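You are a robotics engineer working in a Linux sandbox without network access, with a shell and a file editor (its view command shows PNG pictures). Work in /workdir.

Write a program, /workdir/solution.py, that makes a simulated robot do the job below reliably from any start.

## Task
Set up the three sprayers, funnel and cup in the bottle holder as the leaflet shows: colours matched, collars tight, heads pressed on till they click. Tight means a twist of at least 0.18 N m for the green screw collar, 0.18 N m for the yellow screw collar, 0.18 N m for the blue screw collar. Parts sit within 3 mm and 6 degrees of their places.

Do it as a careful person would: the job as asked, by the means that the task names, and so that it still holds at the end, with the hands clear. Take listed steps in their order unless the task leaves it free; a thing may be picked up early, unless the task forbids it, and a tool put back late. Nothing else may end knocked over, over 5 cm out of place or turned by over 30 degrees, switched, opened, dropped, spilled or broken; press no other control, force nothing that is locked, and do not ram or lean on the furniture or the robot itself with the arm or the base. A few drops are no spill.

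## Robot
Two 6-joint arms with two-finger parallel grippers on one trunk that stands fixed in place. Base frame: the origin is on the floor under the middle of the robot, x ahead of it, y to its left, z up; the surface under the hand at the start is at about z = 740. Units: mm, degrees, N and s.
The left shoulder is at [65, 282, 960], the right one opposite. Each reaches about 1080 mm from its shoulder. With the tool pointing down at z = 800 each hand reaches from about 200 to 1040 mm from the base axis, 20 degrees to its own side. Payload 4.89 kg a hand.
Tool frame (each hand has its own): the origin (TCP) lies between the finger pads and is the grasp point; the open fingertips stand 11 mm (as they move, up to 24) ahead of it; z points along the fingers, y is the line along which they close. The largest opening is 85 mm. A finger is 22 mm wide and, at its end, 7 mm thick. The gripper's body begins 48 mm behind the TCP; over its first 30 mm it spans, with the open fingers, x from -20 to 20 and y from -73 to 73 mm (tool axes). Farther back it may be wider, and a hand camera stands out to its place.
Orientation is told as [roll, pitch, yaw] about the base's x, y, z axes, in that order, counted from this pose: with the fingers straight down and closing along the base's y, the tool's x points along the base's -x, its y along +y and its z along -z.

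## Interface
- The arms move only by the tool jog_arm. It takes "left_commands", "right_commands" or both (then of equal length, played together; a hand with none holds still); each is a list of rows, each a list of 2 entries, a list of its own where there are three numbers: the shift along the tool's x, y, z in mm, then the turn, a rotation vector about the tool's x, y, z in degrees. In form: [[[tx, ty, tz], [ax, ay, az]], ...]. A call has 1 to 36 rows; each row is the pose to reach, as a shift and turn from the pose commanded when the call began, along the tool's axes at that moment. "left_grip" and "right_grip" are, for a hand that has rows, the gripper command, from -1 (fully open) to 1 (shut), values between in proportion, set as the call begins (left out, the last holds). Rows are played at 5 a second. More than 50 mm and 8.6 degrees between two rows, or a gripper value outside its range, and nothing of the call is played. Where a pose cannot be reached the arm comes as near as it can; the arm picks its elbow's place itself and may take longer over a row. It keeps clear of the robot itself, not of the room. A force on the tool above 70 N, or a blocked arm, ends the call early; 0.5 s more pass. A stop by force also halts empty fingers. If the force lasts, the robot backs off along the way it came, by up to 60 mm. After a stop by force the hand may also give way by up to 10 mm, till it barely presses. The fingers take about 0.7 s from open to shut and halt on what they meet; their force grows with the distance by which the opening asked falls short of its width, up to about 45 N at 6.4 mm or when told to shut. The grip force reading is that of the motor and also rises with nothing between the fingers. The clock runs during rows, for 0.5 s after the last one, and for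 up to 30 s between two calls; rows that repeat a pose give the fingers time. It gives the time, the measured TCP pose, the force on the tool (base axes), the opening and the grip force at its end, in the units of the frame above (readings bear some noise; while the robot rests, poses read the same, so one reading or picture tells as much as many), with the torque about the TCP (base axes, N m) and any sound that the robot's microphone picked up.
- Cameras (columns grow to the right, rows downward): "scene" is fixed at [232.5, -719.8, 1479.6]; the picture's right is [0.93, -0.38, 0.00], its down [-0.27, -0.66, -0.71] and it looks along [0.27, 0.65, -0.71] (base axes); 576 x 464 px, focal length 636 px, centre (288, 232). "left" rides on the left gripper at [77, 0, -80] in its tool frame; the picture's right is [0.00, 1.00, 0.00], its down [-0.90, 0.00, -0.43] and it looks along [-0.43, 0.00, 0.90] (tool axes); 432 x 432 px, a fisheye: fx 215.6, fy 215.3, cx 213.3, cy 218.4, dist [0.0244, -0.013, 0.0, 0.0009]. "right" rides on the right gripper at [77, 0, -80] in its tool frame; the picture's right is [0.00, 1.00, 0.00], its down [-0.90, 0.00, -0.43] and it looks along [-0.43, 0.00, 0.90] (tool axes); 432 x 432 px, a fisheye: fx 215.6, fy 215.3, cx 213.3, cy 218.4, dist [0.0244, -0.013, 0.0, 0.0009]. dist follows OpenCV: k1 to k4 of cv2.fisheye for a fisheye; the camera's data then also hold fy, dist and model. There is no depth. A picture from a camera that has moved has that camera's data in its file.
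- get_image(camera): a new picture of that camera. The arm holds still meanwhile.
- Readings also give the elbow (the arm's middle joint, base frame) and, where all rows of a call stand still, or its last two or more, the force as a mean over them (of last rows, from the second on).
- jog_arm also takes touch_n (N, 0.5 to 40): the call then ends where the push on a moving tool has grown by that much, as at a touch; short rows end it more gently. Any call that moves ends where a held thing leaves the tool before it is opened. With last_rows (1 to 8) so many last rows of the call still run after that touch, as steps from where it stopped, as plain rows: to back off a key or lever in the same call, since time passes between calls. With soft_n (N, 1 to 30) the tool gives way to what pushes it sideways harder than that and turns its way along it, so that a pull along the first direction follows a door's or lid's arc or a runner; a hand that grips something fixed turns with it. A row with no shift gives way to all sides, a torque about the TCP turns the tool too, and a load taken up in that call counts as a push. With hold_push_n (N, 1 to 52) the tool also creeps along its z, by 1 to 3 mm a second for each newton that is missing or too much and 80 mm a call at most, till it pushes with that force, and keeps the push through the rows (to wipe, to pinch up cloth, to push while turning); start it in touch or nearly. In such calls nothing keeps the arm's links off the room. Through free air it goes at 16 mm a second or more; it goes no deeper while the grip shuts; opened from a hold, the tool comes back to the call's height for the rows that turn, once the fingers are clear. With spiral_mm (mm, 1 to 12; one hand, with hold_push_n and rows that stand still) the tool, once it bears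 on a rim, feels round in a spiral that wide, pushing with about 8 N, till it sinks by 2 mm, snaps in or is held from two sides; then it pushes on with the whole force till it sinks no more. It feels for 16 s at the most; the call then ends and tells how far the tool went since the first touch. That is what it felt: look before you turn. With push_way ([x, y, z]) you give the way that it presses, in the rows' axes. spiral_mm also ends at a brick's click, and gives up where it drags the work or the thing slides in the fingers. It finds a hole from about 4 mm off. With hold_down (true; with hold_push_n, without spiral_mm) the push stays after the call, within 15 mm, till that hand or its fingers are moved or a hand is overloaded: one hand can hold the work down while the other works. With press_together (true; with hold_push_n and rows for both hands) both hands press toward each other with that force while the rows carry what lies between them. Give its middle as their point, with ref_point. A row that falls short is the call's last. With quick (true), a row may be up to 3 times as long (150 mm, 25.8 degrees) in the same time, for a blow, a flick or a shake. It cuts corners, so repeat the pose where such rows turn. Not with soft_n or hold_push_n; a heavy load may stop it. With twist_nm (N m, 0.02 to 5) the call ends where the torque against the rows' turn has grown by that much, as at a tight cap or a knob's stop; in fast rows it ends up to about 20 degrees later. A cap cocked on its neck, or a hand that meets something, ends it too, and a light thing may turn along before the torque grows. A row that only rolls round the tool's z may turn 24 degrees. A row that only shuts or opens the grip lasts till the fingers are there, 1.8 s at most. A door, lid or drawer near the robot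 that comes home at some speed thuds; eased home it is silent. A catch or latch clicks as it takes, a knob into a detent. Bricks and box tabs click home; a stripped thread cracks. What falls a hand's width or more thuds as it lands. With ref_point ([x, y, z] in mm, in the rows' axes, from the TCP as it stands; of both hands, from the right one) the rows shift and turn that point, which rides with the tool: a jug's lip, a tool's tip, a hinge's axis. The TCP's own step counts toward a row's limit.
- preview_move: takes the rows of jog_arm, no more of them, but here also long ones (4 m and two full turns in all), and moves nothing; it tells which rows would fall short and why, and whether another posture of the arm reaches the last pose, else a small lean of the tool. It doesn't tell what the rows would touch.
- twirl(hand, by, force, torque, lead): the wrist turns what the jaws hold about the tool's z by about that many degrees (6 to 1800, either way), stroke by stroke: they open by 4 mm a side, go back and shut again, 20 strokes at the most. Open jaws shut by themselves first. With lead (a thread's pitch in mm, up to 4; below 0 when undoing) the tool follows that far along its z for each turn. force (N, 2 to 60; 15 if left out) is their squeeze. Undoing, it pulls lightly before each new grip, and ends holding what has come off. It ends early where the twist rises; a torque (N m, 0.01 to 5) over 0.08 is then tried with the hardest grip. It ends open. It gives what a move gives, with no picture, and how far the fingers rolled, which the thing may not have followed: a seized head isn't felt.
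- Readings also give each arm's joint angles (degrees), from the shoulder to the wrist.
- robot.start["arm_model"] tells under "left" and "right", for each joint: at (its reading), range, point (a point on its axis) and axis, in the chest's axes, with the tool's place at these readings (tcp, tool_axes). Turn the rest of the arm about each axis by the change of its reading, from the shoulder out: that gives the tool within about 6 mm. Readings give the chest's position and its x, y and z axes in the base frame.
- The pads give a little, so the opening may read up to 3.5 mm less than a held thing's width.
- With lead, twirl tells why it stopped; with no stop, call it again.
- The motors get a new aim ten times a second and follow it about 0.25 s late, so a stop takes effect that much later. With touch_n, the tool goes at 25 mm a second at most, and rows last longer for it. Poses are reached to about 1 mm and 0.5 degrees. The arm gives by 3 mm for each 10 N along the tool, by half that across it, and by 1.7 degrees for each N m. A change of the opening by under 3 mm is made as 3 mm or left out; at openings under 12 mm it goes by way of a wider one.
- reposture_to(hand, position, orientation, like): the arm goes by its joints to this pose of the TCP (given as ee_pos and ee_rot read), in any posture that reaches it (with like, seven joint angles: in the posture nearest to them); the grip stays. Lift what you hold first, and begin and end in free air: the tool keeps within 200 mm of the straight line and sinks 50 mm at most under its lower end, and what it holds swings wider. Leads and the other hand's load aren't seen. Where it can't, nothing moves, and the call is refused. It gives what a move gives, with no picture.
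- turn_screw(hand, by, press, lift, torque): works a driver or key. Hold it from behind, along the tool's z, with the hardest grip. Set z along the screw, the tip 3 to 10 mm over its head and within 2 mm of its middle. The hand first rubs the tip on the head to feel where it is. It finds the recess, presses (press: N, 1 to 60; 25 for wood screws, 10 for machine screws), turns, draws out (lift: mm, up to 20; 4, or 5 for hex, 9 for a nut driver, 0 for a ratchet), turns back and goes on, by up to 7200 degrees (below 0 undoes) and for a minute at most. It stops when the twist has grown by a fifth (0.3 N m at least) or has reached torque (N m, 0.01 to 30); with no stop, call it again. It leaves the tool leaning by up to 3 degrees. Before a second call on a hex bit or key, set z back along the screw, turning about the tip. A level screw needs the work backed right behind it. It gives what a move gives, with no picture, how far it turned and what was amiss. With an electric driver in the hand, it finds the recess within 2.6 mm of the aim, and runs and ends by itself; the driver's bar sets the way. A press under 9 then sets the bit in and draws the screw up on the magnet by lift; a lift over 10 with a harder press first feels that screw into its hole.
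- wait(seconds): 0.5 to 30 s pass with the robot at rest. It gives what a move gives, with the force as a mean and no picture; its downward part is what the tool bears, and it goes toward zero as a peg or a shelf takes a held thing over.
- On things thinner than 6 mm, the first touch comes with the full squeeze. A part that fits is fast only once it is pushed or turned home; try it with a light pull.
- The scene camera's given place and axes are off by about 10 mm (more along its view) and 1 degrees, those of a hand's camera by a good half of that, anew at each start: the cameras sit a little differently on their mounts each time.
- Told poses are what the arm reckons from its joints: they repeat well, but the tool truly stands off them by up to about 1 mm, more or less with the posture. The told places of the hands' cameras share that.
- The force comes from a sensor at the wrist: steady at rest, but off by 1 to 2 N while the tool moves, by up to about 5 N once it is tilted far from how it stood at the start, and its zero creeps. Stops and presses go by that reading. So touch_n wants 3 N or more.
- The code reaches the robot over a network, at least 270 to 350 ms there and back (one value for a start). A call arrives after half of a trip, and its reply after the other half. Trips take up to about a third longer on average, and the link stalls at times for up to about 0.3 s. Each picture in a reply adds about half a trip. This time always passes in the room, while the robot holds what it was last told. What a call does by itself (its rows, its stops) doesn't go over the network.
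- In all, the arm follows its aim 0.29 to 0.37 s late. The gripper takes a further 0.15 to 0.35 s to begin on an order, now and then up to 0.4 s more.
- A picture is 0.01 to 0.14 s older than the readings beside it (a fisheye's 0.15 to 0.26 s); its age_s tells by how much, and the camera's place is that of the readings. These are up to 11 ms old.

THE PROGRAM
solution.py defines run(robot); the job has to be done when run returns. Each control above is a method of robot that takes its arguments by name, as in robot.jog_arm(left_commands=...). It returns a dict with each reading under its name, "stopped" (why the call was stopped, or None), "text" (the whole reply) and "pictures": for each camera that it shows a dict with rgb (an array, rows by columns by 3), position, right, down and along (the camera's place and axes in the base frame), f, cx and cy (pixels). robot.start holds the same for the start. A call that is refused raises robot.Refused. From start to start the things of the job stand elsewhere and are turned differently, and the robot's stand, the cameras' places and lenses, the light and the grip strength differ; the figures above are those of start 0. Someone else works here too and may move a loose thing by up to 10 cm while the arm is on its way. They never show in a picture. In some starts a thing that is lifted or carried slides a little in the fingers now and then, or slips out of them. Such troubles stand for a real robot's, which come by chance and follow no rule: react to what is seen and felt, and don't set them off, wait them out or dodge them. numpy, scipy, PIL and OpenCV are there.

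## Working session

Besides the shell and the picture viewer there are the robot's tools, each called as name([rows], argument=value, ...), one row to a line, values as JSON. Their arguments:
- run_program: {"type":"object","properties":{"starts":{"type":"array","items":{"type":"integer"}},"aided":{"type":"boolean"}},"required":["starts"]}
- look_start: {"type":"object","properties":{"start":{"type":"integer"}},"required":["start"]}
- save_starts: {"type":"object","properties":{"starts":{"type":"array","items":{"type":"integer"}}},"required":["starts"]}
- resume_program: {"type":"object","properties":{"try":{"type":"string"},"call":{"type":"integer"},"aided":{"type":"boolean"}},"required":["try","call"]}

Start 0 reads:
time: 0.0
left_ee_pos: [551.1, 303.6, 1074.8]
left_ee_rot: [0.0, 0.0, 0.1]
left_contact_force: [0.0, 0.0, 0.0]
left_torque: [0.0, 0.0, 0.0]
left_opening: 85.3
left_gripper_force: 0.1
left_joint angles: [-2.1, 0.1, 0.0, 99.9, 100.0, 90.0, -2.0]
left_elbow: [61.1, 413.1, 1385.1]
right_ee_pos: [533.6, -171.4, 1063.5]
right_ee_rot: [0.0, 0.0, 0.0]
right_contact_force: [0.0, 0.0, 0.0]
right_torque: [0.0, 0.0, 0.0]
right_opening: 85.3
right_gripper_force: 0.1
right_joint angles: [13.2, 4.5, 0.0, 97.0, 101.6, 90.0, 13.2]
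right_elbow: [91.1, -405.8, 1383.9]
chest position: [0.0, 0.0, 960.1]
chest axes: [[1.0, 0.0, 0.0], [0.0, 1.0, 0.0], [0.0, 0.0, 1.0]]
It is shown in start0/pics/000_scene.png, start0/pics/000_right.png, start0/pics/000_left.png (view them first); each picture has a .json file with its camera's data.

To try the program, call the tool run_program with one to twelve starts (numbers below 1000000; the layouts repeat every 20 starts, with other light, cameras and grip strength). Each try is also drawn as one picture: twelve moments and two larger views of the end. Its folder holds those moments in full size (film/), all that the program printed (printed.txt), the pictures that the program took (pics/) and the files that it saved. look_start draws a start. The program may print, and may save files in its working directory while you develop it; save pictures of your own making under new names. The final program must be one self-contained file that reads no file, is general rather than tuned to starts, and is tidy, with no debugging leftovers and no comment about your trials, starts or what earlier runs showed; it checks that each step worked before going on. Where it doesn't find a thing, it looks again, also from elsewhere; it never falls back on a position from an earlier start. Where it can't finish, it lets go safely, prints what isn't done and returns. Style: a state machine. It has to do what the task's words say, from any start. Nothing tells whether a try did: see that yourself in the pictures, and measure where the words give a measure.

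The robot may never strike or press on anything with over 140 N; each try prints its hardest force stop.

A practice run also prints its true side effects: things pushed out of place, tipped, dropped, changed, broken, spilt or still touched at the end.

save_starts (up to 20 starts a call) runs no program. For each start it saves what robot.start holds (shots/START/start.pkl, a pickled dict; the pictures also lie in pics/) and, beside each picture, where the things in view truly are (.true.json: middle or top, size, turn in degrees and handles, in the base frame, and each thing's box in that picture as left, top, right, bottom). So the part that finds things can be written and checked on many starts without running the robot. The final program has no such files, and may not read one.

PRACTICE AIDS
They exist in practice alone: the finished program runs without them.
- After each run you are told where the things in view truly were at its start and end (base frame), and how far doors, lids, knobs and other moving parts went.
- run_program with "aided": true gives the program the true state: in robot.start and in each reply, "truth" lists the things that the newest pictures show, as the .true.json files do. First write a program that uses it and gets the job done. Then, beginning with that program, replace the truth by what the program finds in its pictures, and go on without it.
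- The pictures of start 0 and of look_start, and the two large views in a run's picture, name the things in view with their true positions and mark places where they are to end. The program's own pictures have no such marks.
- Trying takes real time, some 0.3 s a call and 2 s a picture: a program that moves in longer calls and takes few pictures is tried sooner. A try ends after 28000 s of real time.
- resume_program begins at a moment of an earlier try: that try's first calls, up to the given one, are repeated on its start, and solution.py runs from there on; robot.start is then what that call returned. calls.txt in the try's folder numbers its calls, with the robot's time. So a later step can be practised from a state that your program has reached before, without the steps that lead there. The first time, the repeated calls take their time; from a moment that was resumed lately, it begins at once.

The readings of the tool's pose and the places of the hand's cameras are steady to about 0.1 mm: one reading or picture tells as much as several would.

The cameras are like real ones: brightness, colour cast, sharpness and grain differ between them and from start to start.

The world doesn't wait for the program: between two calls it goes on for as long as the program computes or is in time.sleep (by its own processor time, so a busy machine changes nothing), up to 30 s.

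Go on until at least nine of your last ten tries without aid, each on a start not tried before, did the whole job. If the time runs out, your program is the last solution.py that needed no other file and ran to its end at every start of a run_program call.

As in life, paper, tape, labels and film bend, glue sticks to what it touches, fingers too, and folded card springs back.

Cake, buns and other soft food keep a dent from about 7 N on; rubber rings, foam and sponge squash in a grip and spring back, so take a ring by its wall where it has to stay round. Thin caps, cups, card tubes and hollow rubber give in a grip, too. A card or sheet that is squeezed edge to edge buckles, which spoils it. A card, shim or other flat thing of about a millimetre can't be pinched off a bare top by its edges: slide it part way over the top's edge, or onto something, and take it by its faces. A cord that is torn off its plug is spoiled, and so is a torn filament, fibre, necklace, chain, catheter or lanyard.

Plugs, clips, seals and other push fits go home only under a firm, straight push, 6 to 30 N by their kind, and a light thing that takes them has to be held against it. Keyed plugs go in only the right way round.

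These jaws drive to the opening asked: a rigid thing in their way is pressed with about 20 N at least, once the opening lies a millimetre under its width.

```bash
cd /workdir; ls -laR . | head -50; nproc; free -g; python3 -c "import cv2, scipy, numpy, sys; print(cv2.__version__, scipy.__version__, numpy.__version__, sys.version)"; for f in start0/pics/*.json; do echo $f; cat $f; echo; done
```

```text
.:
total 16
drwxr-xr-x  4 agent agent 4096 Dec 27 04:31 .
drwxr-xr-x 22 root  root  4096 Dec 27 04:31 ..
drwxr-xr-x  2 agent agent 4096 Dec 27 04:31 pics
drwxr-xr-x  3 agent agent 4096 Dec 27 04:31 start0

./pics:
total 8
drwxr-xr-x 2 agent agent 4096 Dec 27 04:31 .
drwxr-xr-x 4 agent agent 4096 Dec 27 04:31 ..

./start0:
total 12
drwxr-xr-x 3 agent agent 4096 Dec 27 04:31 .
drwxr-xr-x 4 agent agent 4096 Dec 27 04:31 ..
drwxr-xr-x 2 agent agent 4096 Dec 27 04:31 pics

./start0/pics:
total 904
drwxr-xr-x 2 agent agent   4096 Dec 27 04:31 .
drwxr-xr-x 3 agent agent   4096 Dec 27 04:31 ..
-rw-r--r-- 1 agent agent    265 Jan  1  1970 000_left.json
-rw-r--r-- 1 agent agent 253696 Jan  1  1970 000_left.png
-rw-r--r-- 1 agent agent    266 Jan  1  1970 000_right.json
-rw-r--r-- 1 agent agent 286843 Jan  1  1970 000_right.png
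-rw-r--r-- 1 agent agent    195 Jan  1  1970 000_scene.json
-rw-r--r-- 1 agent agent 359947 Jan  1  1970 000_scene.png
2
               total        used        free      shared  buff/cache   available
Mem:               3           0           3           0           0           3
Swap:              0           0           0
4.12.0 1.16.1 2.3.5 3.13.15 (main, Aug  5 2026, 12:25:43) [GCC 15.3.0]
start0/pics/000_left.json
{"position": [474.3, 303.8, 1154.9], "right": [-0.0018, 1.0, 0.0003], "down": [0.9032, 0.0015, 0.4291], "along": [0.4291, 0.0011, -0.9032], "f": 215.6, "cx": 213.3, "cy": 218.4, "fy": 215.3, "dist": [0.0244, -0.013, 0.0, 0.0009], "model": "fisheye", "age_s": 0.185}
start0/pics/000_right.json
{"position": [456.6, -170.9, 1143.3], "right": [-0.0009, 1.0, 0.0011], "down": [0.9031, 0.0003, 0.4293], "along": [0.4293, 0.0014, -0.9031], "f": 215.6, "cx": 213.3, "cy": 218.4, "fy": 215.3, "dist": [0.0244, -0.013, 0.0, 0.0009], "model": "fisheye", "age_s": 0.173}
start0/pics/000_scene.json
{"position": [232.5, -719.8, 1479.6], "right": [0.9262, -0.3771, 0.0], "down": [-0.267, -0.6558, -0.7061], "along": [0.2663, 0.654, -0.7081], "f": 636.2, "cx": 288.0, "cy": 232.0, "age_s": 0.104}
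```

View /workdir/start0/pics/000_scene.png

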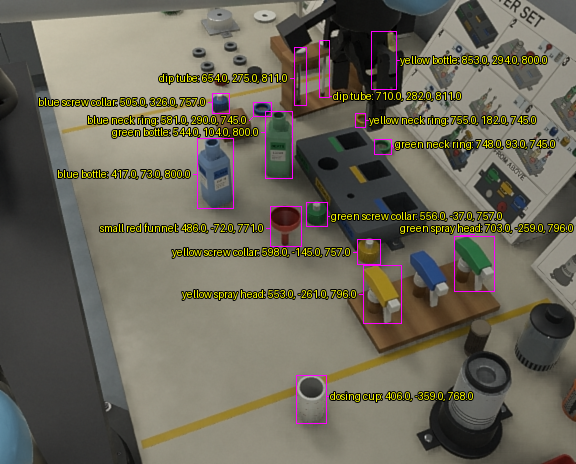

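View /workdir/start0/pics/000_right.png

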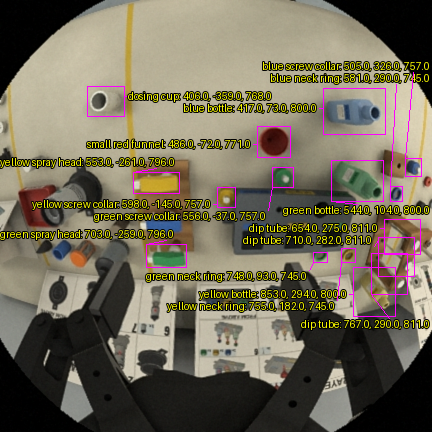

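View /workdir/start0/pics/000_left.png

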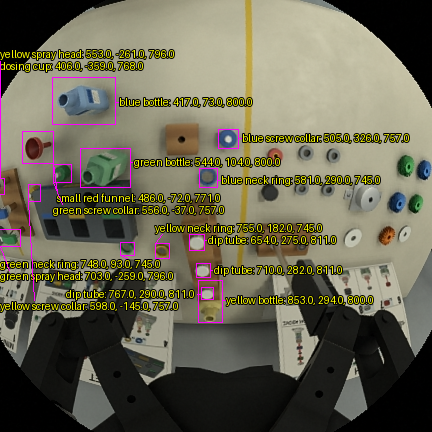

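save_starts(starts=[0,1,2,3,4,5,6,7,8,9,10,11,12,13,14,15,16,17,18,19])

```text
shots/0: start.pkl, pics/000_scene.true.json, pics/000_right.true.json, pics/000_left.true.json
shots/1: start.pkl, pics/000_scene.true.json, pics/000_right.true.json, pics/000_left.true.json
shots/2: start.pkl, pics/000_scene.true.json, pics/000_right.true.json, pics/000_left.true.json
shots/3: start.pkl, pics/000_scene.true.json, pics/000_right.true.json, pics/000_left.true.json
shots/4: start.pkl, pics/000_scene.true.json, pics/000_right.true.json, pics/000_left.true.json
shots/5: start.pkl, pics/000_scene.true.json, pics/000_right.true.json, pics/000_left.true.json
shots/6: start.pkl, pics/000_scene.true.json, pics/000_right.true.json, pics/000_left.true.json
shots/7: start.pkl, pics/000_scene.true.json, pics/000_right.true.json, pics/000_left.true.json
shots/8: start.pkl, pics/000_scene.true.json, pics/000_right.true.json, pics/000_left.true.json
shots/9: start.pkl, pics/000_scene.true.json, pics/000_right.true.json, pics/000_left.true.json
shots/10: start.pkl, pics/000_scene.true.json, pics/000_right.true.json, pics/000_left.true.json
shots/11: start.pkl, pics/000_scene.true.json, pics/000_right.true.json, pics/000_left.true.json
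shots/12: start.pkl, pics/000_scene.true.json, pics/000_right.true.json, pics/000_left.true.json
shots/13: start.pkl, pics/000_scene.true.json, pics/000_right.true.json, pics/000_left.true.json
shots/14: start.pkl, pics/000_scene.true.json, pics/000_right.true.json, pics/000_left.true.json
shots/15: start.pkl, pics/000_scene.true.json, pics/000_right.true.json, pics/000_left.true.json
shots/16: start.pkl, pics/000_scene.true.json, pics/000_right.true.json, pics/000_left.true.json
shots/17: start.pkl, pics/000_scene.true.json, pics/000_right.true.json, pics/000_left.true.json
shots/18: start.pkl, pics/000_scene.true.json, pics/000_right.true.json, pics/000_left.true.json
shots/19: start.pkl, pics/000_scene.true.json, pics/000_right.true.json, pics/000_left.true.json
```

```bash
cd /workdir; ls -R shots/0; cat shots/0/pics/000_scene.true.json; echo; python3 -c "
import pickle
s=pickle.load(open('shots/0/start.pkl','rb'))
for k,v in s.items():
    if k=='pictures':
        for c,p in v.items():
            print(c,{kk:(vv if kk!='rgb' else vv.shape) for kk,vv in p.items()})
    else: print(k,':',v)
"
```

```text
shots/0:
pics
start.pkl

shots/0/pics:
000_left.json
000_left.png
000_left.true.json
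000_right.json
000_right.png
000_right.true.json
000_scene.json
000_scene.png
000_scene.true.json
{"time_s": 0.0, "things": [{"name": "green bottle", "centre": [544.0, 104.0, 800.0], "size": [44.0, 44.0, 121.0], "yaw": -115.0, "tilt": 0, "foot_top_z": [740.0, 861.0], "box": [265, 111, 292, 178]}, {"name": "green neck ring", "centre": [748.0, 93.0, 745.0], "size": [35.0, 35.0, 10.0], "yaw": 78.0, "tilt": 0, "foot_top_z": [740.0, 750.0], "box": [374, 139, 391, 154]}, {"name": "dip tube", "centre": [654.0, 275.0, 811.0], "size": [24.0, 24.0, 122.0], "yaw": -83.0, "tilt": 0, "foot_top_z": [750.0, 872.0], "box": [294, 47, 306, 105]}, {"name": "yellow bottle", "centre": [853.0, 294.0, 800.0], "size": [44.0, 44.0, 121.0], "yaw": 60.0, "tilt": 0, "foot_top_z": [740.0, 861.0], "box": [371, 31, 396, 89]}, {"name": "yellow neck ring", "centre": [755.0, 182.0, 745.0], "size": [35.0, 35.0, 10.0], "yaw": 42.0, "tilt": 0, "foot_top_z": [740.0, 750.0], "box": [355, 113, 365, 127]}, {"name": "dip tube", "centre": [710.0, 282.0, 811.0], "size": [24.0, 24.0, 122.0], "yaw": -83.0, "tilt": 0, "foot_top_z": [750.0, 872.0], "box": [319, 40, 329, 97]}, {"name": "blue bottle", "centre": [417.0, 73.0, 800.0], "size": [44.0, 44.0, 121.0], "yaw": 102.0, "tilt": 0, "foot_top_z": [740.0, 861.0], "box": [197, 138, 233, 208]}, {"name": "blue neck ring", "centre": [581.0, 290.0, 745.0], "size": [35.0, 35.0, 10.0], "yaw": 31.0, "tilt": 0, "foot_top_z": [740.0, 750.0], "box": [253, 102, 271, 116]}, {"name": "dip tube", "centre": [767.0, 290.0, 811.0], "size": [24.0, 24.0, 122.0], "yaw": -83.0, "tilt": 0, "foot_top_z": [750.0, 872.0]}, {"name": "dosing cup", "centre": [406.0, -359.0, 768.0], "size": [35.0, 35.0, 56.0], "yaw": -149.0, "tilt": 0, "foot_top_z": [740.0, 796.0], "box": [296, 375, 326, 423]}, {"name":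 "small red funnel", "centre": [486.0, -72.0, 771.0], "size": [48.0, 48.0, 62.0], "yaw": -116.0, "tilt": 0, "foot_top_z": [740.0, 802.0], "box": [270, 206, 301, 246]}, {"name": "green screw collar", "centre": [556.0, -37.0, 757.0], "size": [33.0, 33.0, 35.0], "yaw": 171.0, "tilt": 0, "foot_top_z": [740.0, 775.0], "box": [306, 202, 327, 226]}, {"name": "green spray head", "centre": [703.0, -259.0, 796.0], "size": [75.0, 23.0, 56.0], "yaw": -89.0, "tilt": 3, "foot_top_z": [766.0, 826.0], "box": [454, 236, 494, 291]}, {"name": "yellow screw collar", "centre": [598.0, -145.0, 757.0], "size": [33.0, 33.0, 35.0], "yaw": 112.0, "tilt": 0, "foot_top_z": [740.0, 775.0], "box": [357, 239, 380, 264]}, {"name": "yellow spray head", "centre": [553.0, -261.0, 796.0], "size": [75.0, 23.0, 56.0], "yaw": -89.0, "tilt": 3, "foot_top_z": [766.0, 826.0], "box": [363, 265, 401, 323]}, {"name": "blue screw collar", "centre": [505.0, 326.0, 757.0], "size": [33.0, 33.0, 35.0], "yaw": -35.0, "tilt": 0, "foot_top_z": [740.0, 775.0], "box": [212, 93, 229, 113]}]}
stopped : None
text : time: 0.0
left_ee_pos: [551.1, 303.6, 1074.8]
left_ee_rot: [0.0, 0.0, 0.1]
left_contact_force: [0.0, 0.0, 0.0]
left_torque: [0.0, 0.0, 0.0]
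left_opening: 85.3
left_gripper_force: 0.1
left_joint angles: [-2.1, 0.1, 0.0, 99.9, 100.0, 90.0, -2.0]
left_elbow: [61.1, 413.1, 1385.1]
right_ee_pos: [533.6, -171.4, 1063.5]
right_ee_rot: [0.0, 0.0, 0.0]
right_contact_force: [0.0, 0.0, 0.0]
right_torque: [0.0, 0.0, 0.0]
right_opening: 85.3
right_gripper_force: 0.1
right_joint angles: [13.2, 4.5, 0.0, 97.0, 101.6, 90.0, 13.2]
right_elbow: [91.1, -405.8, 1383.9]
chest position: [0.0, 0.0, 960.1]
chest axes: [[1.0, 0.0, 0.0], [0.0, 1.0, 0.0], [0.0, 0.0, 1.0]]
time : 0.0
left_ee_pos : [551.1, 303.6, 1074.8]
left_ee_rot : [0.0, 0.0, 0.1]
left_contact_force : [0.0, 0.0, 0.0]
left_torque : [0.0, 0.0, 0.0]
left_opening : 85.3
left_gripper_force : 0.1
left_joint angles : [-2.1, 0.1, 0.0, 99.9, 100.0, 90.0, -2.0]
left_elbow : [61.1, 413.1, 1385.1]
right_ee_pos : [533.6, -171.4, 1063.5]
right_ee_rot : [0.0, 0.0, 0.0]
right_contact_force : [0.0, 0.0, 0.0]
right_torque : [0.0, 0.0, 0.0]
right_opening : 85.3
right_gripper_force : 0.1
right_joint angles : [13.2, 4.5, 0.0, 97.0, 101.6, 90.0, 13.2]
right_elbow : [91.1, -405.8, 1383.9]
chest position : [0.0, 0.0, 960.1]
chest axes : [[1.0, 0.0, 0.0], [0.0, 1.0, 0.0], [0.0, 0.0, 1.0]]
scene {'position': array([ 232.5, -719.8, 1479.6]), 'right': array([ 0.9262, -0.3771,  0.    ]), 'down': array([-0.267 , -0.6558, -0.7061]), 'along': array([ 0.2663,  0.654 , -0.7081]), 'f': 636.2, 'cx': 288.0, 'cy': 232.0, 'age_s': 0.104, 'rgb': (464, 576, 3)}
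right {'position': array([ 456.6, -170.9, 1143.3]), 'right': array([-9.0e-04,  1.0e+00,  1.1e-03]), 'down': array([9.031e-01, 3.000e-04, 4.293e-01]), 'along': array([ 0.4293,  0.0014, -0.9031]), 'f': 215.6, 'cx': 213.3, 'cy': 218.4, 'fy': 215.3, 'dist': array([ 0.0244, -0.013 ,  0.    ,  0.0009]), 'model': 'fisheye', 'age_s': 0.173, 'rgb': (432, 432, 3)}
left {'position': array([ 474.3,  303.8, 1154.9]), 'right': array([-1.8e-03,  1.0e+00,  3.0e-04]), 'down': array([0.9032, 0.0015, 0.4291]), 'along': array([ 0.4291,  0.0011, -0.9032]), 'f': 215.6, 'cx': 213.3, 'cy': 218.4, 'fy': 215.3, 'dist': array([ 0.0244, -0.013 ,  0.    ,  0.0009]), 'model': 'fisheye', 'age_s': 0.185, 'rgb': (432, 432, 3)}
arm_model : {'left': {'at': [-2.06, 0.08, 0.0, 99.94, 100.03, 90.0, -2.01], 'range': [[-170.0, 170.0], [-95.0, 112.0], [0.0, 0.0], [2.0, 164.0], [-66.0, 273.0], [-170.0, 170.0], [-175.0, 175.0]], 'point': [[60.0, 420.0, 0.0], [65.0, 282.1, 0.0], [65.0, 282.1, 0.0], [60.8, 413.0, 425.0], [446.6, 426.9, 356.8], [451.2, 300.0, 356.8], [551.2, 303.6, 256.9]], 'axis': [[0.0, 0.0, -1.0], [-0.036, 0.9994, 0.0], [0.0, 0.0, 0.0], [-0.036, 0.9994, 0.0], [0.036, -0.9994, 0.0], [0.9994, 0.036, 0.0003], [-0.0003, 0.0, 1.0]], 'slides': [False, False, False, False, False, False, False], 'tcp': [551.2, 303.6, 114.8], 'tool_axes': [[-1.0, -0.0009, -0.0003], [-0.0009, 1.0, 0.0], [0.0003, 0.0, -1.0]]}, 'right': {'at': [13.17, 4.52, 0.0, 97.01, 101.59, 89.97, 13.17], 'range': [[-170.0, 170.0], [-95.0, 112.0], [0.0, 0.0], [2.0, 164.0], [-66.0, 273.0], [-170.0, 170.0], [-175.0, 175.0]], 'point': [[60.0, -420.0, 0.0], [28.6, -285.6, 0.0], [28.6, -285.6, 0.0], [91.0, -405.6, 423.7], [465.0, -318.0, 345.3], [436.1, -194.4, 345.3], [533.5, -171.5, 245.4]], 'axis': [[0.0, 0.0, 1.0], [-0.2278, 0.9737, 0.0],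 [0.0, 0.0, 0.0], [-0.2278, 0.9737, 0.0], [0.2278, -0.9737, 0.0], [-0.9737, -0.2278, -0.0009], [0.0008, 0.0007, -1.0]], 'slides': [False, False, False, False, False, False, False], 'tcp': [533.6, -171.4, 103.3], 'tool_axes': [[-1.0, -0.0001, -0.0008], [-0.0001, 1.0, 0.0007], [0.0008, 0.0007, -1.0]]}}
```

```bash
cd /workdir; mkdir -p v dev; cat > dev/mont.py <<'E'
import sys, cv2, numpy as np
def mont(files, out, cols=2, s=1.0, crop=None):
    ims=[]
    for f in files:
        im=cv2.imread(f) if isinstance(f,str) else f
        if crop: im=im[crop[1]:crop[3],crop[0]:crop[2]]
        im=cv2.resize(im,None,fx=s,fy=s,interpolation=cv2.INTER_CUBIC if s>=1 else cv2.INTER_AREA)
        if isinstance(f,str):
            cv2.putText(im,'/'.join(f.split('/')[-3:]).replace('/pics',''),(3,12),cv2.FONT_HERSHEY_SIMPLEX,0.4,(255,0,255),1)
        ims.append(im)
    h=max(i.shape[0] for i in ims); w=max(i.shape[1] for i in ims)
    rows=(len(ims)+cols-1)//cols
    M=np.zeros((rows*h,cols*w,3),np.uint8)
    for k,i in enumerate(ims):
        r,c=divmod(k,cols); M[r*h:r*h+i.shape[0],c*w:c*w+i.shape[1]]=i
    cv2.imwrite(out,M)
if __name__=='__main__':
    import argparse
    a=argparse.ArgumentParser(); a.add_argument('out'); a.add_argument('files',nargs='+'); a.add_argument('-c',type=int,default=2); a.add_argument('-s',type=float,default=1); a.add_argument('--crop',type=int,nargs=4)
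    a=a.parse_args(); mont(a.files,a.out,a.c,a.s,a.crop)
E
python3 dev/mont.py v/a.png shots/0/pics/000_scene.png -c 1 -s 2.5
python3 dev/mont.py v/b.png shots/{1,2,3,4,5,6}/pics/000_scene.png -c 3 -s 1.1
python3 - <<'E'
import json
for s in range(20):
    seen={}
    for c in ['scene','left','right']:
        for t in json.load(open(f'/workdir/shots/{s}/pics/000_{c}.true.json'))['things']:
            seen[(t['name'],tuple(t['centre']))]=t
    if s<3:
      print('---',s)
      for k in sorted(seen): t=seen[k]; print(t['name'],t['centre'],t['size'],t['yaw'],t['tilt'],t['foot_top_z'],[x for x in t if x not in('name','centre','size','yaw','tilt','foot_top_z','box')])
    else: print(s,len(seen))
E
```

```text
--- 0
blue bottle [417.0, 73.0, 800.0] [44.0, 44.0, 121.0] 102.0 0 [740.0, 861.0] []
blue neck ring [581.0, 290.0, 745.0] [35.0, 35.0, 10.0] 31.0 0 [740.0, 750.0] []
blue screw collar [505.0, 326.0, 757.0] [33.0, 33.0, 35.0] -35.0 0 [740.0, 775.0] []
dip tube [654.0, 275.0, 811.0] [24.0, 24.0, 122.0] -83.0 0 [750.0, 872.0] []
dip tube [710.0, 282.0, 811.0] [24.0, 24.0, 122.0] -83.0 0 [750.0, 872.0] []
dip tube [767.0, 290.0, 811.0] [24.0, 24.0, 122.0] -83.0 0 [750.0, 872.0] []
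dosing cup [406.0, -359.0, 768.0] [35.0, 35.0, 56.0] -149.0 0 [740.0, 796.0] []
green bottle [544.0, 104.0, 800.0] [44.0, 44.0, 121.0] -115.0 0 [740.0, 861.0] []
green neck ring [748.0, 93.0, 745.0] [35.0, 35.0, 10.0] 78.0 0 [740.0, 750.0] []
green screw collar [556.0, -37.0, 757.0] [33.0, 33.0, 35.0] 171.0 0 [740.0, 775.0] []
green spray head [703.0, -259.0, 796.0] [75.0, 23.0, 56.0] -89.0 3 [766.0, 826.0] []
small red funnel [486.0, -72.0, 771.0] [48.0, 48.0, 62.0] -116.0 0 [740.0, 802.0] []
yellow bottle [853.0, 294.0, 800.0] [44.0, 44.0, 121.0] 60.0 0 [740.0, 861.0] []
yellow neck ring [755.0, 182.0, 745.0] [35.0, 35.0, 10.0] 42.0 0 [740.0, 750.0] []
yellow screw collar [598.0, -145.0, 757.0] [33.0, 33.0, 35.0] 112.0 0 [740.0, 775.0] []
yellow spray head [553.0, -261.0, 796.0] [75.0, 23.0, 56.0] -89.0 3 [766.0, 826.0] []
--- 1
blue bottle [711.0, 156.0, 800.0] [44.0, 44.0, 121.0] -18.0 0 [740.0, 861.0] []
blue neck ring [409.0, 298.0, 745.0] [35.0, 35.0, 10.0] 152.0 0 [740.0, 750.0] []
blue screw collar [361.0, 100.0, 757.0] [33.0, 33.0, 35.0] 127.0 0 [740.0, 775.0] []
dip tube [697.0, 271.0, 811.0] [24.0, 24.0, 122.0] -94.0 0 [750.0, 872.0] []
dip tube [754.0, 267.0, 811.0] [24.0, 24.0, 122.0] -94.0 0 [750.0, 872.0] []
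dip tube [811.0, 263.0, 811.0] [24.0, 24.0, 122.0] -94.0 0 [750.0, 872.0] []
dosing cup [543.0, -86.0, 768.0] [35.0, 35.0, 56.0] 17.0 0 [740.0, 796.0] []
green bottle [747.0, 46.0, 800.0] [44.0, 44.0, 121.0] -37.0 0 [740.0, 861.0] []
green neck ring [442.0, 212.0, 745.0] [35.0, 35.0, 10.0] -6.0 0 [740.0, 750.0] []
green screw collar [480.0, 7.0, 757.0] [33.0, 33.0, 35.0] 122.0 0 [740.0, 775.0] []
green spray head [725.0, -263.0, 796.0] [75.0, 23.0, 56.0] -99.0 3 [766.0, 826.0] []
small red funnel [612.0, 49.0, 777.0] [48.0, 48.0, 62.0] -116.0 0 [746.0, 808.0] []
yellow bottle [925.0, 290.0, 800.0] [44.0, 44.0, 121.0] 71.0 0 [740.0, 861.0] []
yellow neck ring [473.0, -94.0, 745.0] [35.0, 35.0, 10.0] 3.0 0 [740.0, 750.0] []
yellow screw collar [410.0, -138.0, 757.0] [33.0, 33.0, 35.0] -175.0 0 [740.0, 775.0] []
yellow spray head [577.0, -240.0, 796.0] [75.0, 23.0, 56.0] -99.0 3 [766.0, 826.0] []
--- 2
blue bottle [455.0, 333.0, 800.0] [44.0, 44.0, 121.0] -115.0 0 [740.0, 861.0] []
blue neck ring [349.0, 51.0, 745.0] [35.0, 35.0, 10.0] 57.0 0 [740.0, 750.0] []
blue screw collar [448.0, -50.0, 757.0] [33.0, 33.0, 35.0] -150.0 0 [740.0, 775.0] []
dip tube [704.0, 337.0, 811.0] [24.0, 24.0, 122.0] -125.0 0 [750.0, 872.0] []
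dip tube [750.0, 304.0, 811.0] [24.0, 24.0, 122.0] -125.0 0 [750.0, 872.0] []
dip tube [797.0, 271.0, 811.0] [24.0, 24.0, 122.0] -125.0 0 [750.0, 872.0] []
dosing cup [549.0, -110.0, 768.0] [35.0, 35.0, 56.0] -151.0 0 [740.0, 796.0] []
green bottle [763.0, -21.0, 800.0] [44.0, 44.0, 121.0] -146.0 0 [740.0, 861.0] []
green neck ring [481.0, 15.0, 745.0] [35.0, 35.0, 10.0] -108.0 0 [740.0, 750.0] []
green screw collar [388.0, -125.0, 757.0] [33.0, 33.0, 35.0] -168.0 0 [740.0, 775.0] []
green spray head [701.0, -200.0, 796.0] [75.0, 23.0, 56.0] -80.0 3 [766.0, 826.0] []
small red funnel [585.0, 300.0, 771.0] [48.0, 48.0, 62.0] -134.0 0 [740.0, 802.0] []
yellow bottle [745.0, 145.0, 800.0] [44.0, 44.0, 121.0] 118.0 0 [740.0, 861.0] []
yellow neck ring [498.0, 183.0, 745.0] [35.0, 35.0, 10.0] -4.0 0 [740.0, 750.0] []
yellow screw collar [565.0, -6.0, 757.0] [33.0, 33.0, 35.0] 131.0 0 [740.0, 775.0] []
yellow spray head [553.0, -225.0, 796.0] [75.0, 23.0, 56.0] -80.0 3 [766.0, 826.0] []
3 16
4 16
5 16
6 16
7 16
8 16
9 16
10 16
11 16
12 16
13 16
14 16
15 16
16 16
17 16
18 16
19 16
```

View /workdir/v/a.png

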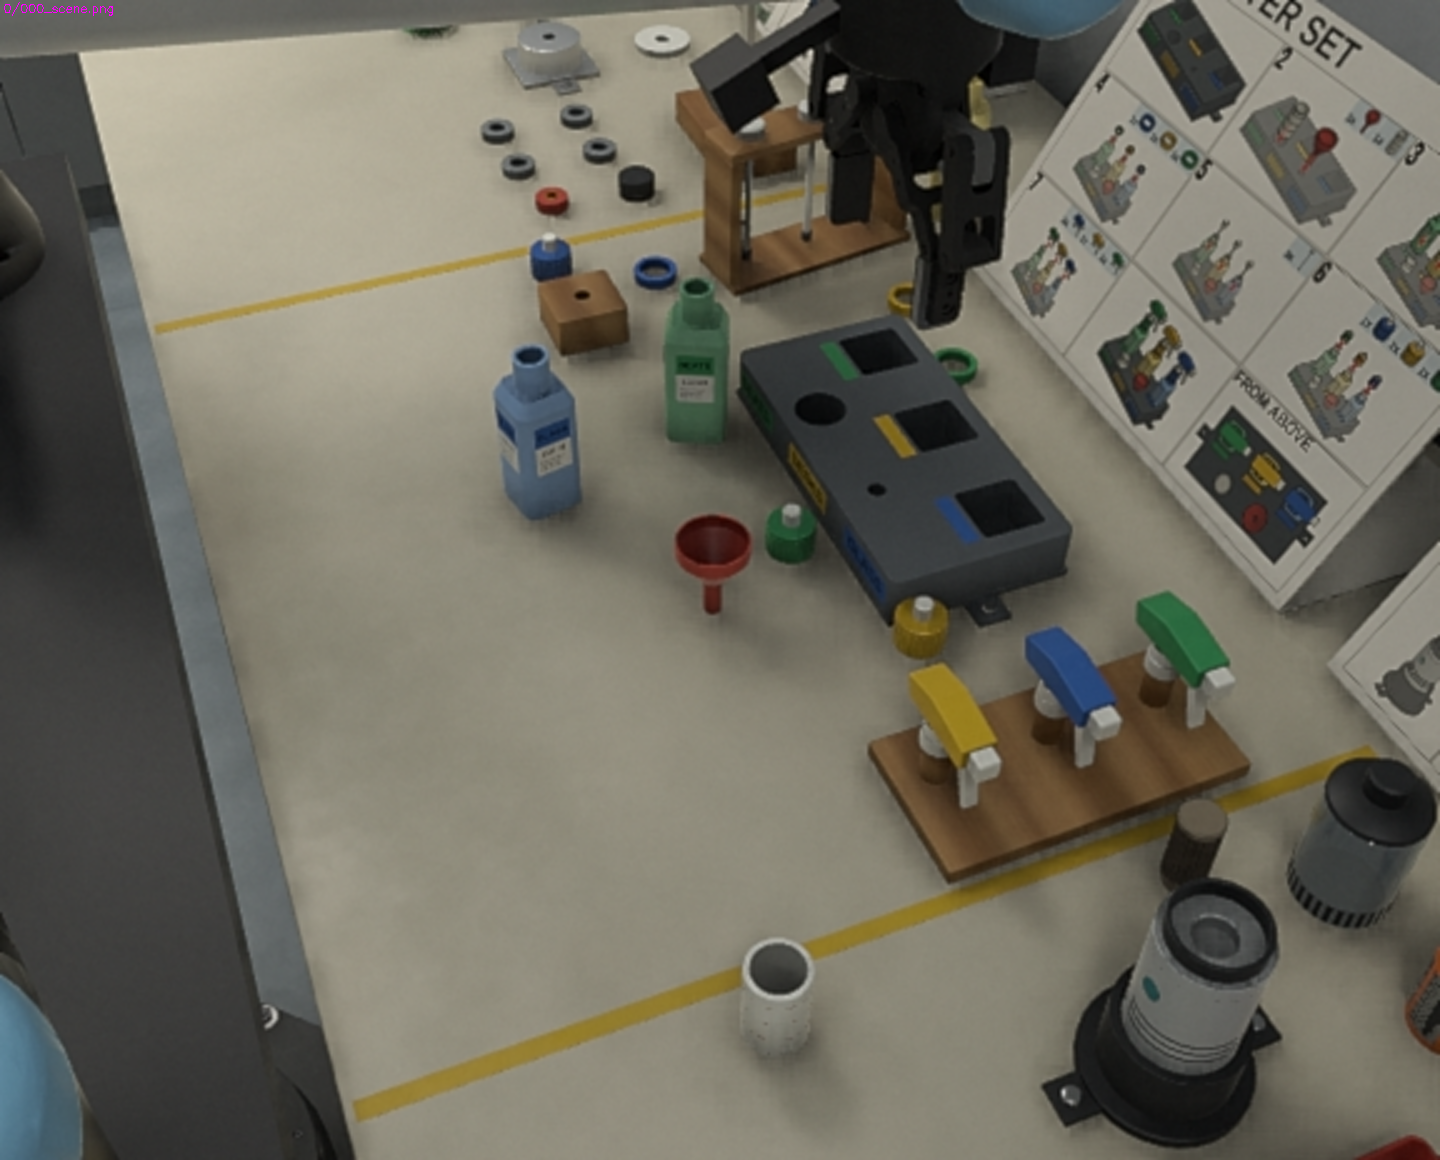

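View /workdir/v/b.png

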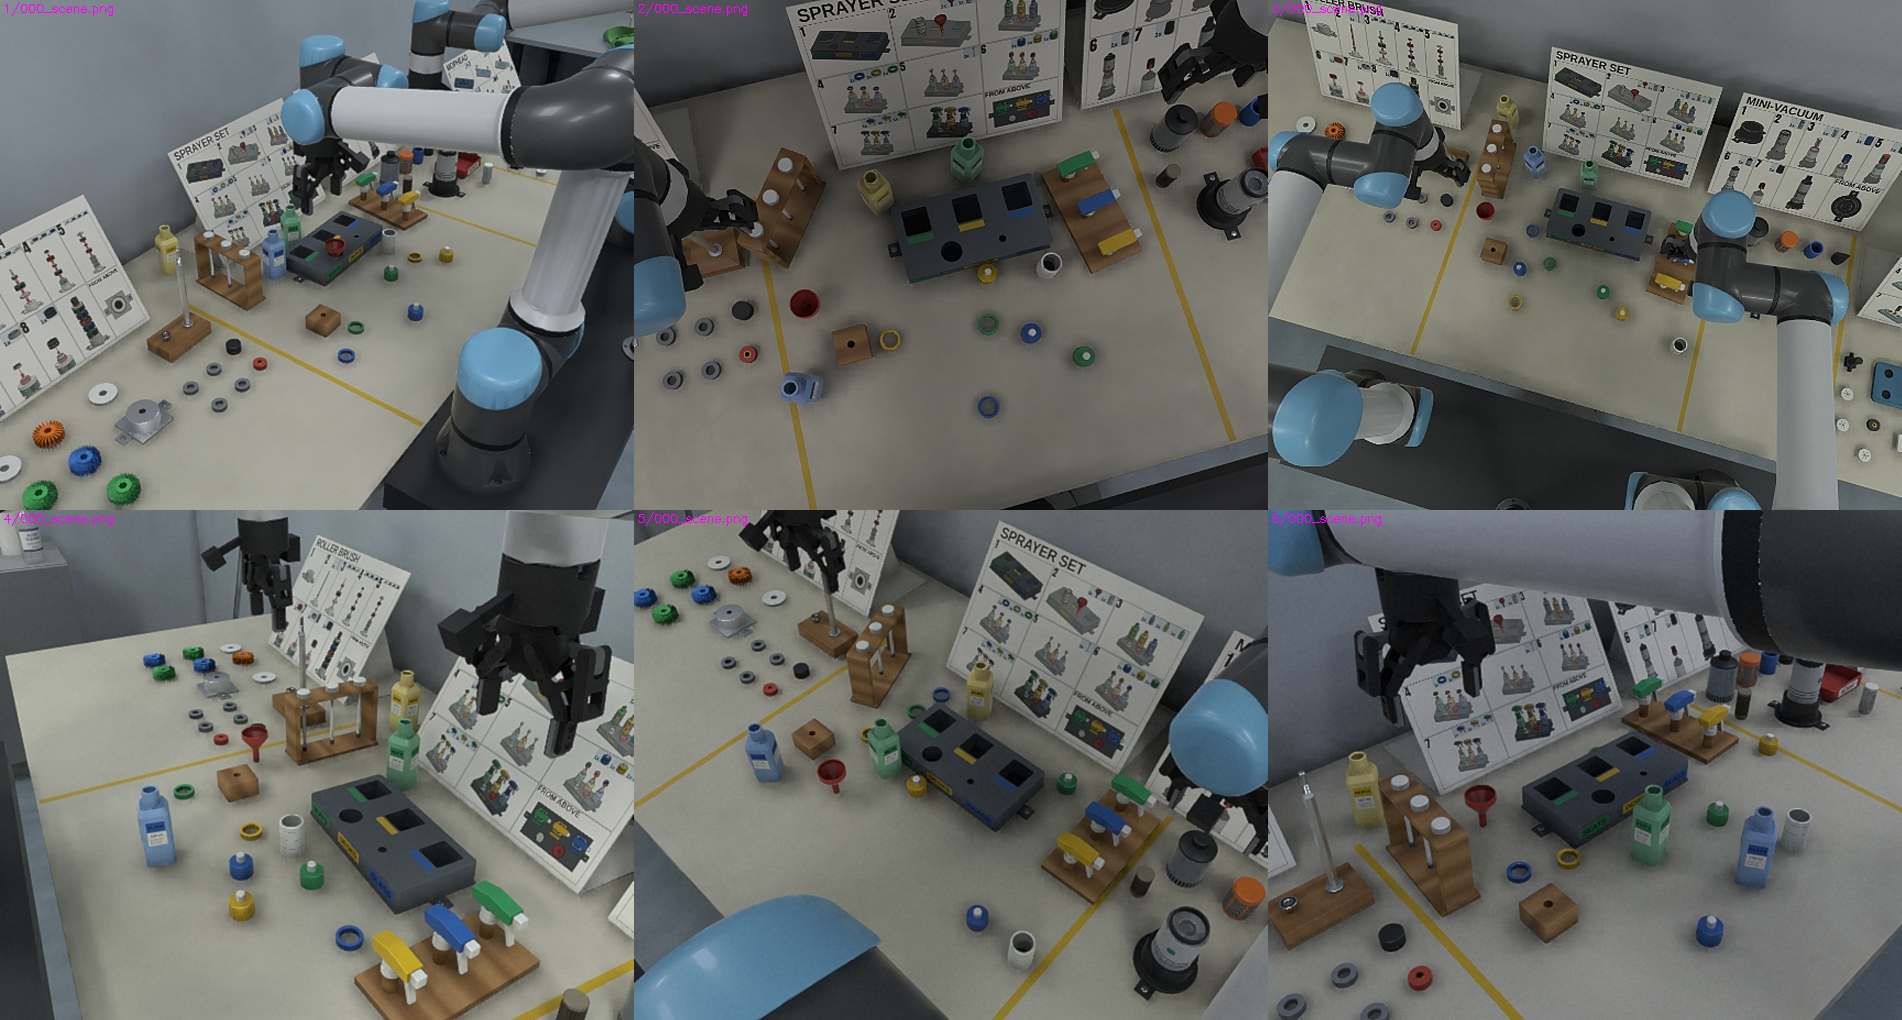

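```bash
cd /workdir; python3 dev/mont.py v/a.png shots/{7,8,9,10,11,12}/pics/000_scene.png -c 3 -s 1.1; python3 dev/mont.py v/b.png shots/{13,14,15,16,17,18,19}/pics/000_scene.png -c 3 -s 1.1
python3 - <<'E'
import json,pickle, numpy as np
import matplotlib
E
python3 - <<'E'
import json,pickle, numpy as np
for s in range(20):
    seen={}
    for c in ['scene','left','right']:
        for t in json.load(open(f'/workdir/shots/{s}/pics/000_{c}.true.json'))['things']:
            seen[(t['name'],tuple(t['centre']))]=t
    st=pickle.load(open(f'/workdir/shots/{s}/start.pkl','rb'))
    def ab(n): 
        w=n.split(); return ''.join(x[0] for x in w)
    print(s,' '.join(f"{ab(k[0])}({k[1][0]:.0f},{k[1][1]:.0f},{seen[k]['foot_top_z'][0]:.0f})" for k in sorted(seen)))
    print('    ',st['left_ee_pos'],st['right_ee_pos'],st['left_ee_rot'],st['right_ee_rot'],st['chest position'])
E
```

```text
0 bb(417,73,740) bnr(581,290,740) bsc(505,326,740) dt(654,275,750) dt(710,282,750) dt(767,290,750) dc(406,-359,740) gb(544,104,740) gnr(748,93,740) gsc(556,-37,740) gsh(703,-259,766) srf(486,-72,740) yb(853,294,740) ynr(755,182,740) ysc(598,-145,740) ysh(553,-261,766)
     [551.1, 303.6, 1074.8] [533.6, -171.4, 1063.5] [0.0, 0.0, 0.1] [0.0, 0.0, 0.0] [0.0, 0.0, 960.1]
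1 bb(711,156,740) bnr(409,298,740) bsc(361,100,740) dt(697,271,750) dt(754,267,750) dt(811,263,750) dc(543,-86,740) gb(747,46,740) gnr(442,212,740) gsc(480,7,740) gsh(725,-263,766) srf(612,49,746) yb(925,290,740) ynr(473,-94,740) ysc(410,-138,740) ysh(577,-240,766)
     [495.3, 262.3, 1066.6] [530.6, -180.6, 1033.8] [0.0, 0.0, 0.0] [0.0, 0.0, 0.0] [-0.1, -0.4, 959.9]
2 bb(455,333,740) bnr(349,51,740) bsc(448,-50,740) dt(704,337,750) dt(750,304,750) dt(797,271,750) dc(549,-110,740) gb(763,-21,740) gnr(481,15,740) gsc(388,-125,740) gsh(701,-200,766) srf(585,300,740) yb(745,145,740) ynr(498,183,740) ysc(565,-6,740) ysh(553,-225,766)
     [664.0, 355.3, 1007.9] [665.4, -287.7, 1093.6] [0.0, 0.0, 0.0] [0.0, 0.0, 0.0] [-0.1, -0.0, 960.1]
3 bb(764,208,740) bnr(591,166,740) bsc(479,166,740) dt(681,304,750) dt(738,308,750) dt(795,312,750) dc(391,-274,740) gb(766,58,740) gnr(515,97,740) gsc(477,-59,740) gsh(681,-229,766) srf(594,290,740) yb(886,324,740) ynr(392,152,740) ysc(436,-120,740) ysh(532,-213,766)
     [554.8, 327.8, 1080.8] [512.4, -226.3, 1087.2] [0.0, 0.0, 0.0] [0.0, 0.0, 0.1] [0.1, -0.0, 960.2]
4 bb(341,180,740) bnr(509,-89,740) bsc(434,93,740) dt(658,350,750) dt(715,350,750) dt(772,350,750) dc(519,104,740) gb(765,187,740) gnr(419,327,740) gsc(515,29,740) gsh(661,-177,766) srf(568,370,740) yb(880,354,740) ynr(480,171,740) ysc(407,18,740) ysh(511,-192,766)
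     [593.6, 343.4, 1018.7] [622.6, -195.5, 1069.6] [-0.1, 0.0, 0.0] [0.0, 0.1, 0.0] [0.0, 0.1, 960.0]
5 bb(508,351,740) bnr(856,260,740) bsc(545,-110,740) dt(761,365,750) dt(814,387,750) dt(866,408,750) dc(544,-193,740) gb(657,205,740) gnr(790,263,740) gsc(840,-58,740) gsh(858,-165,766) srf(560,232,740) yb(875,177,740) ynr(688,284,740) ysc(658,130,740) ysh(708,-169,766)
     [689.7, 372.1, 1051.7] [701.7, -311.2, 1039.6] [0.0, 0.0, 0.0] [-0.1, 0.1, 0.0] [-0.1, 0.1, 959.9]
6 bb(475,31,740) bnr(698,273,740) bsc(446,160,740) dt(728,366,750) dt(785,363,750) dt(842,359,750) dc(476,-73,740) gb(604,105,740) gnr(837,-13,740) gsc(587,-32,740) gsh(870,-172,766) srf(820,248,740) yb(948,370,740) ynr(672,202,740) ysc(648,-253,740) ysh(720,-181,766)
     [694.5, 367.7, 1064.3] [634.1, -161.7, 1024.9] [0.0, 0.0, 0.1] [0.0, 0.0, 0.1] [-0.1, -0.1, 960.1]
7 bb(795,45,740) bnr(416,-118,740) bsc(550,-193,740) dt(816,352,750) dt(870,334,750) dt(925,317,750) dc(467,-207,740) gb(797,185,740) gnr(615,186,740) gsc(612,-25,740) gsh(820,-168,766) srf(539,186,740) yb(683,304,740) ynr(565,-116,740) ysc(422,179,740) ysh(673,-200,766)
     [700.1, 321.0, 1028.5] [572.0, -181.4, 1009.9] [0.0, 0.0, 0.1] [0.1, 0.0, 0.0] [0.1, 0.2, 959.9]
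8 bb(615,194,740) bnr(551,62,740) bsc(490,-127,740) dt(702,317,750) dt(754,341,750) dt(806,365,750) dc(535,-311,740) gb(514,181,740) gnr(812,92,740) gsc(797,-108,740) gsh(801,-220,766) srf(442,151,740) yb(787,187,740) ynr(470,350,740) ysc(501,-39,740) ysh(652,-211,766)
     [616.4, 281.4, 1012.0] [518.0, -214.5, 1093.2] [0.0, 0.0, -0.1] [0.0, 0.0, 0.0] [0.0, 0.0, 960.0]
9 bb(511,-193,740) bnr(753,-205,740) bsc(468,38,740) dt(632,150,750) dt(688,162,750) dt(743,174,750) dc(377,-261,740) gb(546,70,740) gnr(406,-92,740) gsc(476,-448,740) gsh(677,-326,766) srf(311,36,740) yb(832,273,740) ynr(509,-83,740) ysc(735,-119,740) ysh(528,-310,766)
     [642.9, 190.0, 993.6] [541.5, -283.0, 1040.7] [0.0, 0.1, 0.0] [0.0, 0.0, 0.0] [0.1, 0.0, 960.0]
10 bb(795,276,740) bnr(383,-93,740) bsc(717,157,740) dt(606,279,750) dt(661,293,750) dt(717,306,750) dc(399,-221,740) gb(461,49,740) gnr(503,-64,740) gsc(755,-269,740) gsh(662,-240,766) srf(553,176,740) yb(761,-25,740) ynr(387,21,740) ysc(535,105,740) ysh(517,-202,766)
     [532.6, 173.4, 998.8] [532.3, -176.7, 1078.4] [-0.1, 0.0, -0.1] [0.0, 0.0, 0.0] [0.1, 0.1, 960.0]
11 bb(414,278,740) bnr(761,198,740) bsc(737,56,740) dt(661,289,750) dt(716,306,750) dt(770,323,750) dc(557,-325,740) gb(759,-33,740) gnr(502,326,740) gsc(479,-284,740) gsh(773,-194,766) srf(427,-83,740) yb(387,191,740) ynr(493,155,740) ysc(318,-106,740) ysh(623,-200,766)
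     [559.2, 288.6, 1046.7] [512.3, -227.0, 1075.0] [0.0, 0.0, 0.0] [0.0, -0.1, 0.0] [-0.1, 0.1, 960.0]
12 bb(538,291,740) bnr(529,97,740) bsc(812,-88,740) dt(719,261,750) dt(776,269,750) dt(832,277,750) dc(573,-1,740) gb(729,174,740) gnr(813,2,740) gsc(828,-164,740) gsh(824,-273,766) srf(721,-46,746) yb(798,118,740) ynr(375,78,740) ysc(568,-265,740) ysh(674,-283,766)
     [658.7, 296.4, 1047.2] [568.9, -167.2, 1046.6] [0.0, 0.0, 0.0] [0.0, 0.0, 0.0] [-0.0, 0.0, 960.0]
13 bb(545,-99,740) bnr(482,-217,740) bsc(367,-306,740) dt(652,198,750) dt(709,195,750) dt(766,191,750) dc(738,-123,740) gb(860,207,740) gnr(702,-277,740) gsc(464,-394,740) gsh(727,-363,766) srf(394,45,740) yb(539,-7,740) ynr(472,82,740) ysc(737,42,740) ysh(577,-368,766)
     [543.2, 139.3, 997.6] [633.1, -376.3, 1019.3] [0.0, 0.0, 0.1] [-0.1, -0.1, 0.1] [-0.1, 0.1, 959.9]
14 bb(443,-10,740) bnr(531,-265,740) bsc(354,-298,740) dt(766,165,750) dt(823,172,750) dt(879,180,750) dc(490,-341,740) gb(765,16,740) gnr(356,-166,740) gsc(739,-186,740) gsh(763,-321,766) srf(437,-113,740) yb(893,273,740) ynr(340,-5,740) ysc(526,-180,740) ysh(613,-322,766)
     [538.4, 156.3, 1021.5] [508.3, -386.8, 1062.2] [0.0, 0.0, 0.0] [-0.2, -0.1, 0.1] [-0.0, 0.1, 960.1]
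15 bb(906,211,740) bnr(767,34,740) bsc(418,-70,740) dt(643,206,750) dt(700,200,750) dt(757,194,750) dc(517,-20,740) gb(537,73,740) gnr(552,-146,740) gsc(479,-407,740) gsh(717,-269,766) srf(378,43,740) yb(511,294,740) ynr(465,34,740) ysc(329,-218,740) ysh(567,-275,766)
     [643.6, 370.7, 1084.1] [593.9, -289.0, 1031.6] [0.0, 0.0, 0.0] [0.0, 0.0, -0.1] [-0.2, -0.1, 959.8]
16 bb(601,89,740) bnr(543,226,740) bsc(561,-68,740) dt(738,375,750) dt(791,355,750) dt(844,334,750) dc(534,-201,740) gb(797,-48,740) gnr(596,17,740) gsc(660,237,740) gsh(753,-168,766) srf(411,49,740) yb(796,127,740) ynr(620,371,740) ysc(468,160,740) ysh(604,-181,766)
     [662.1, 269.2, 1067.5] [654.8, -342.9, 1037.3] [0.0, 0.0, 0.1] [0.0, 0.0, 0.0] [0.0, 0.2, 960.1]
17 bb(508,244,740) bnr(707,288,740) bsc(558,-68,740) dt(807,293,750) dt(863,283,750) dt(919,273,750) dc(530,-271,740) gb(628,136,740) gnr(536,44,740) gsc(842,-74,740) gsh(821,-231,766) srf(541,165,740) yb(719,209,740) ynr(821,201,740) ysc(645,-14,740) ysh(672,-221,766)
     [586.6, 193.2, 999.0] [679.5, -365.0, 1085.4] [0.0, 0.0, 0.0] [-0.1, -0.1, 0.0] [0.2, -0.2, 960.1]
18 bb(517,-5,740) bnr(563,-166,740) bsc(461,-128,740) dt(635,289,750) dt(692,293,750) dt(749,298,750) dc(532,-100,740) gb(762,213,740) gnr(467,-292,740) gsc(753,-24,740) gsh(697,-268,766) srf(459,313,740) yb(927,328,740) ynr(375,22,740) ysc(403,118,740) ysh(548,-260,766)
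     [690.7, 318.1, 1008.6] [575.5, -304.0, 1047.5] [0.0, 0.0, 0.0] [-0.1, -0.2, 0.3] [0.1, 0.2, 960.0]
19 bb(671,189,740) bnr(491,335,740) bsc(532,34,740) dt(637,330,750) dt(693,334,750) dt(750,339,750) dc(448,-213,740) gb(508,-57,740) gnr(584,197,740) gsc(561,-170,740) gsh(738,-263,766) srf(765,230,740) yb(413,224,740) ynr(395,-87,740) ysc(531,123,740) ysh(588,-276,766)
     [629.8, 224.4, 1093.7] [656.9, -255.7, 1009.7] [0.0, 0.0, 0.0] [0.0, 0.0, -0.1] [-0.0, 0.0, 960.0]Traceback (most recent call last):
  File "<stdin>", line 2, in <module>
ModuleNotFoundError: No module named 'matplotlib'
```

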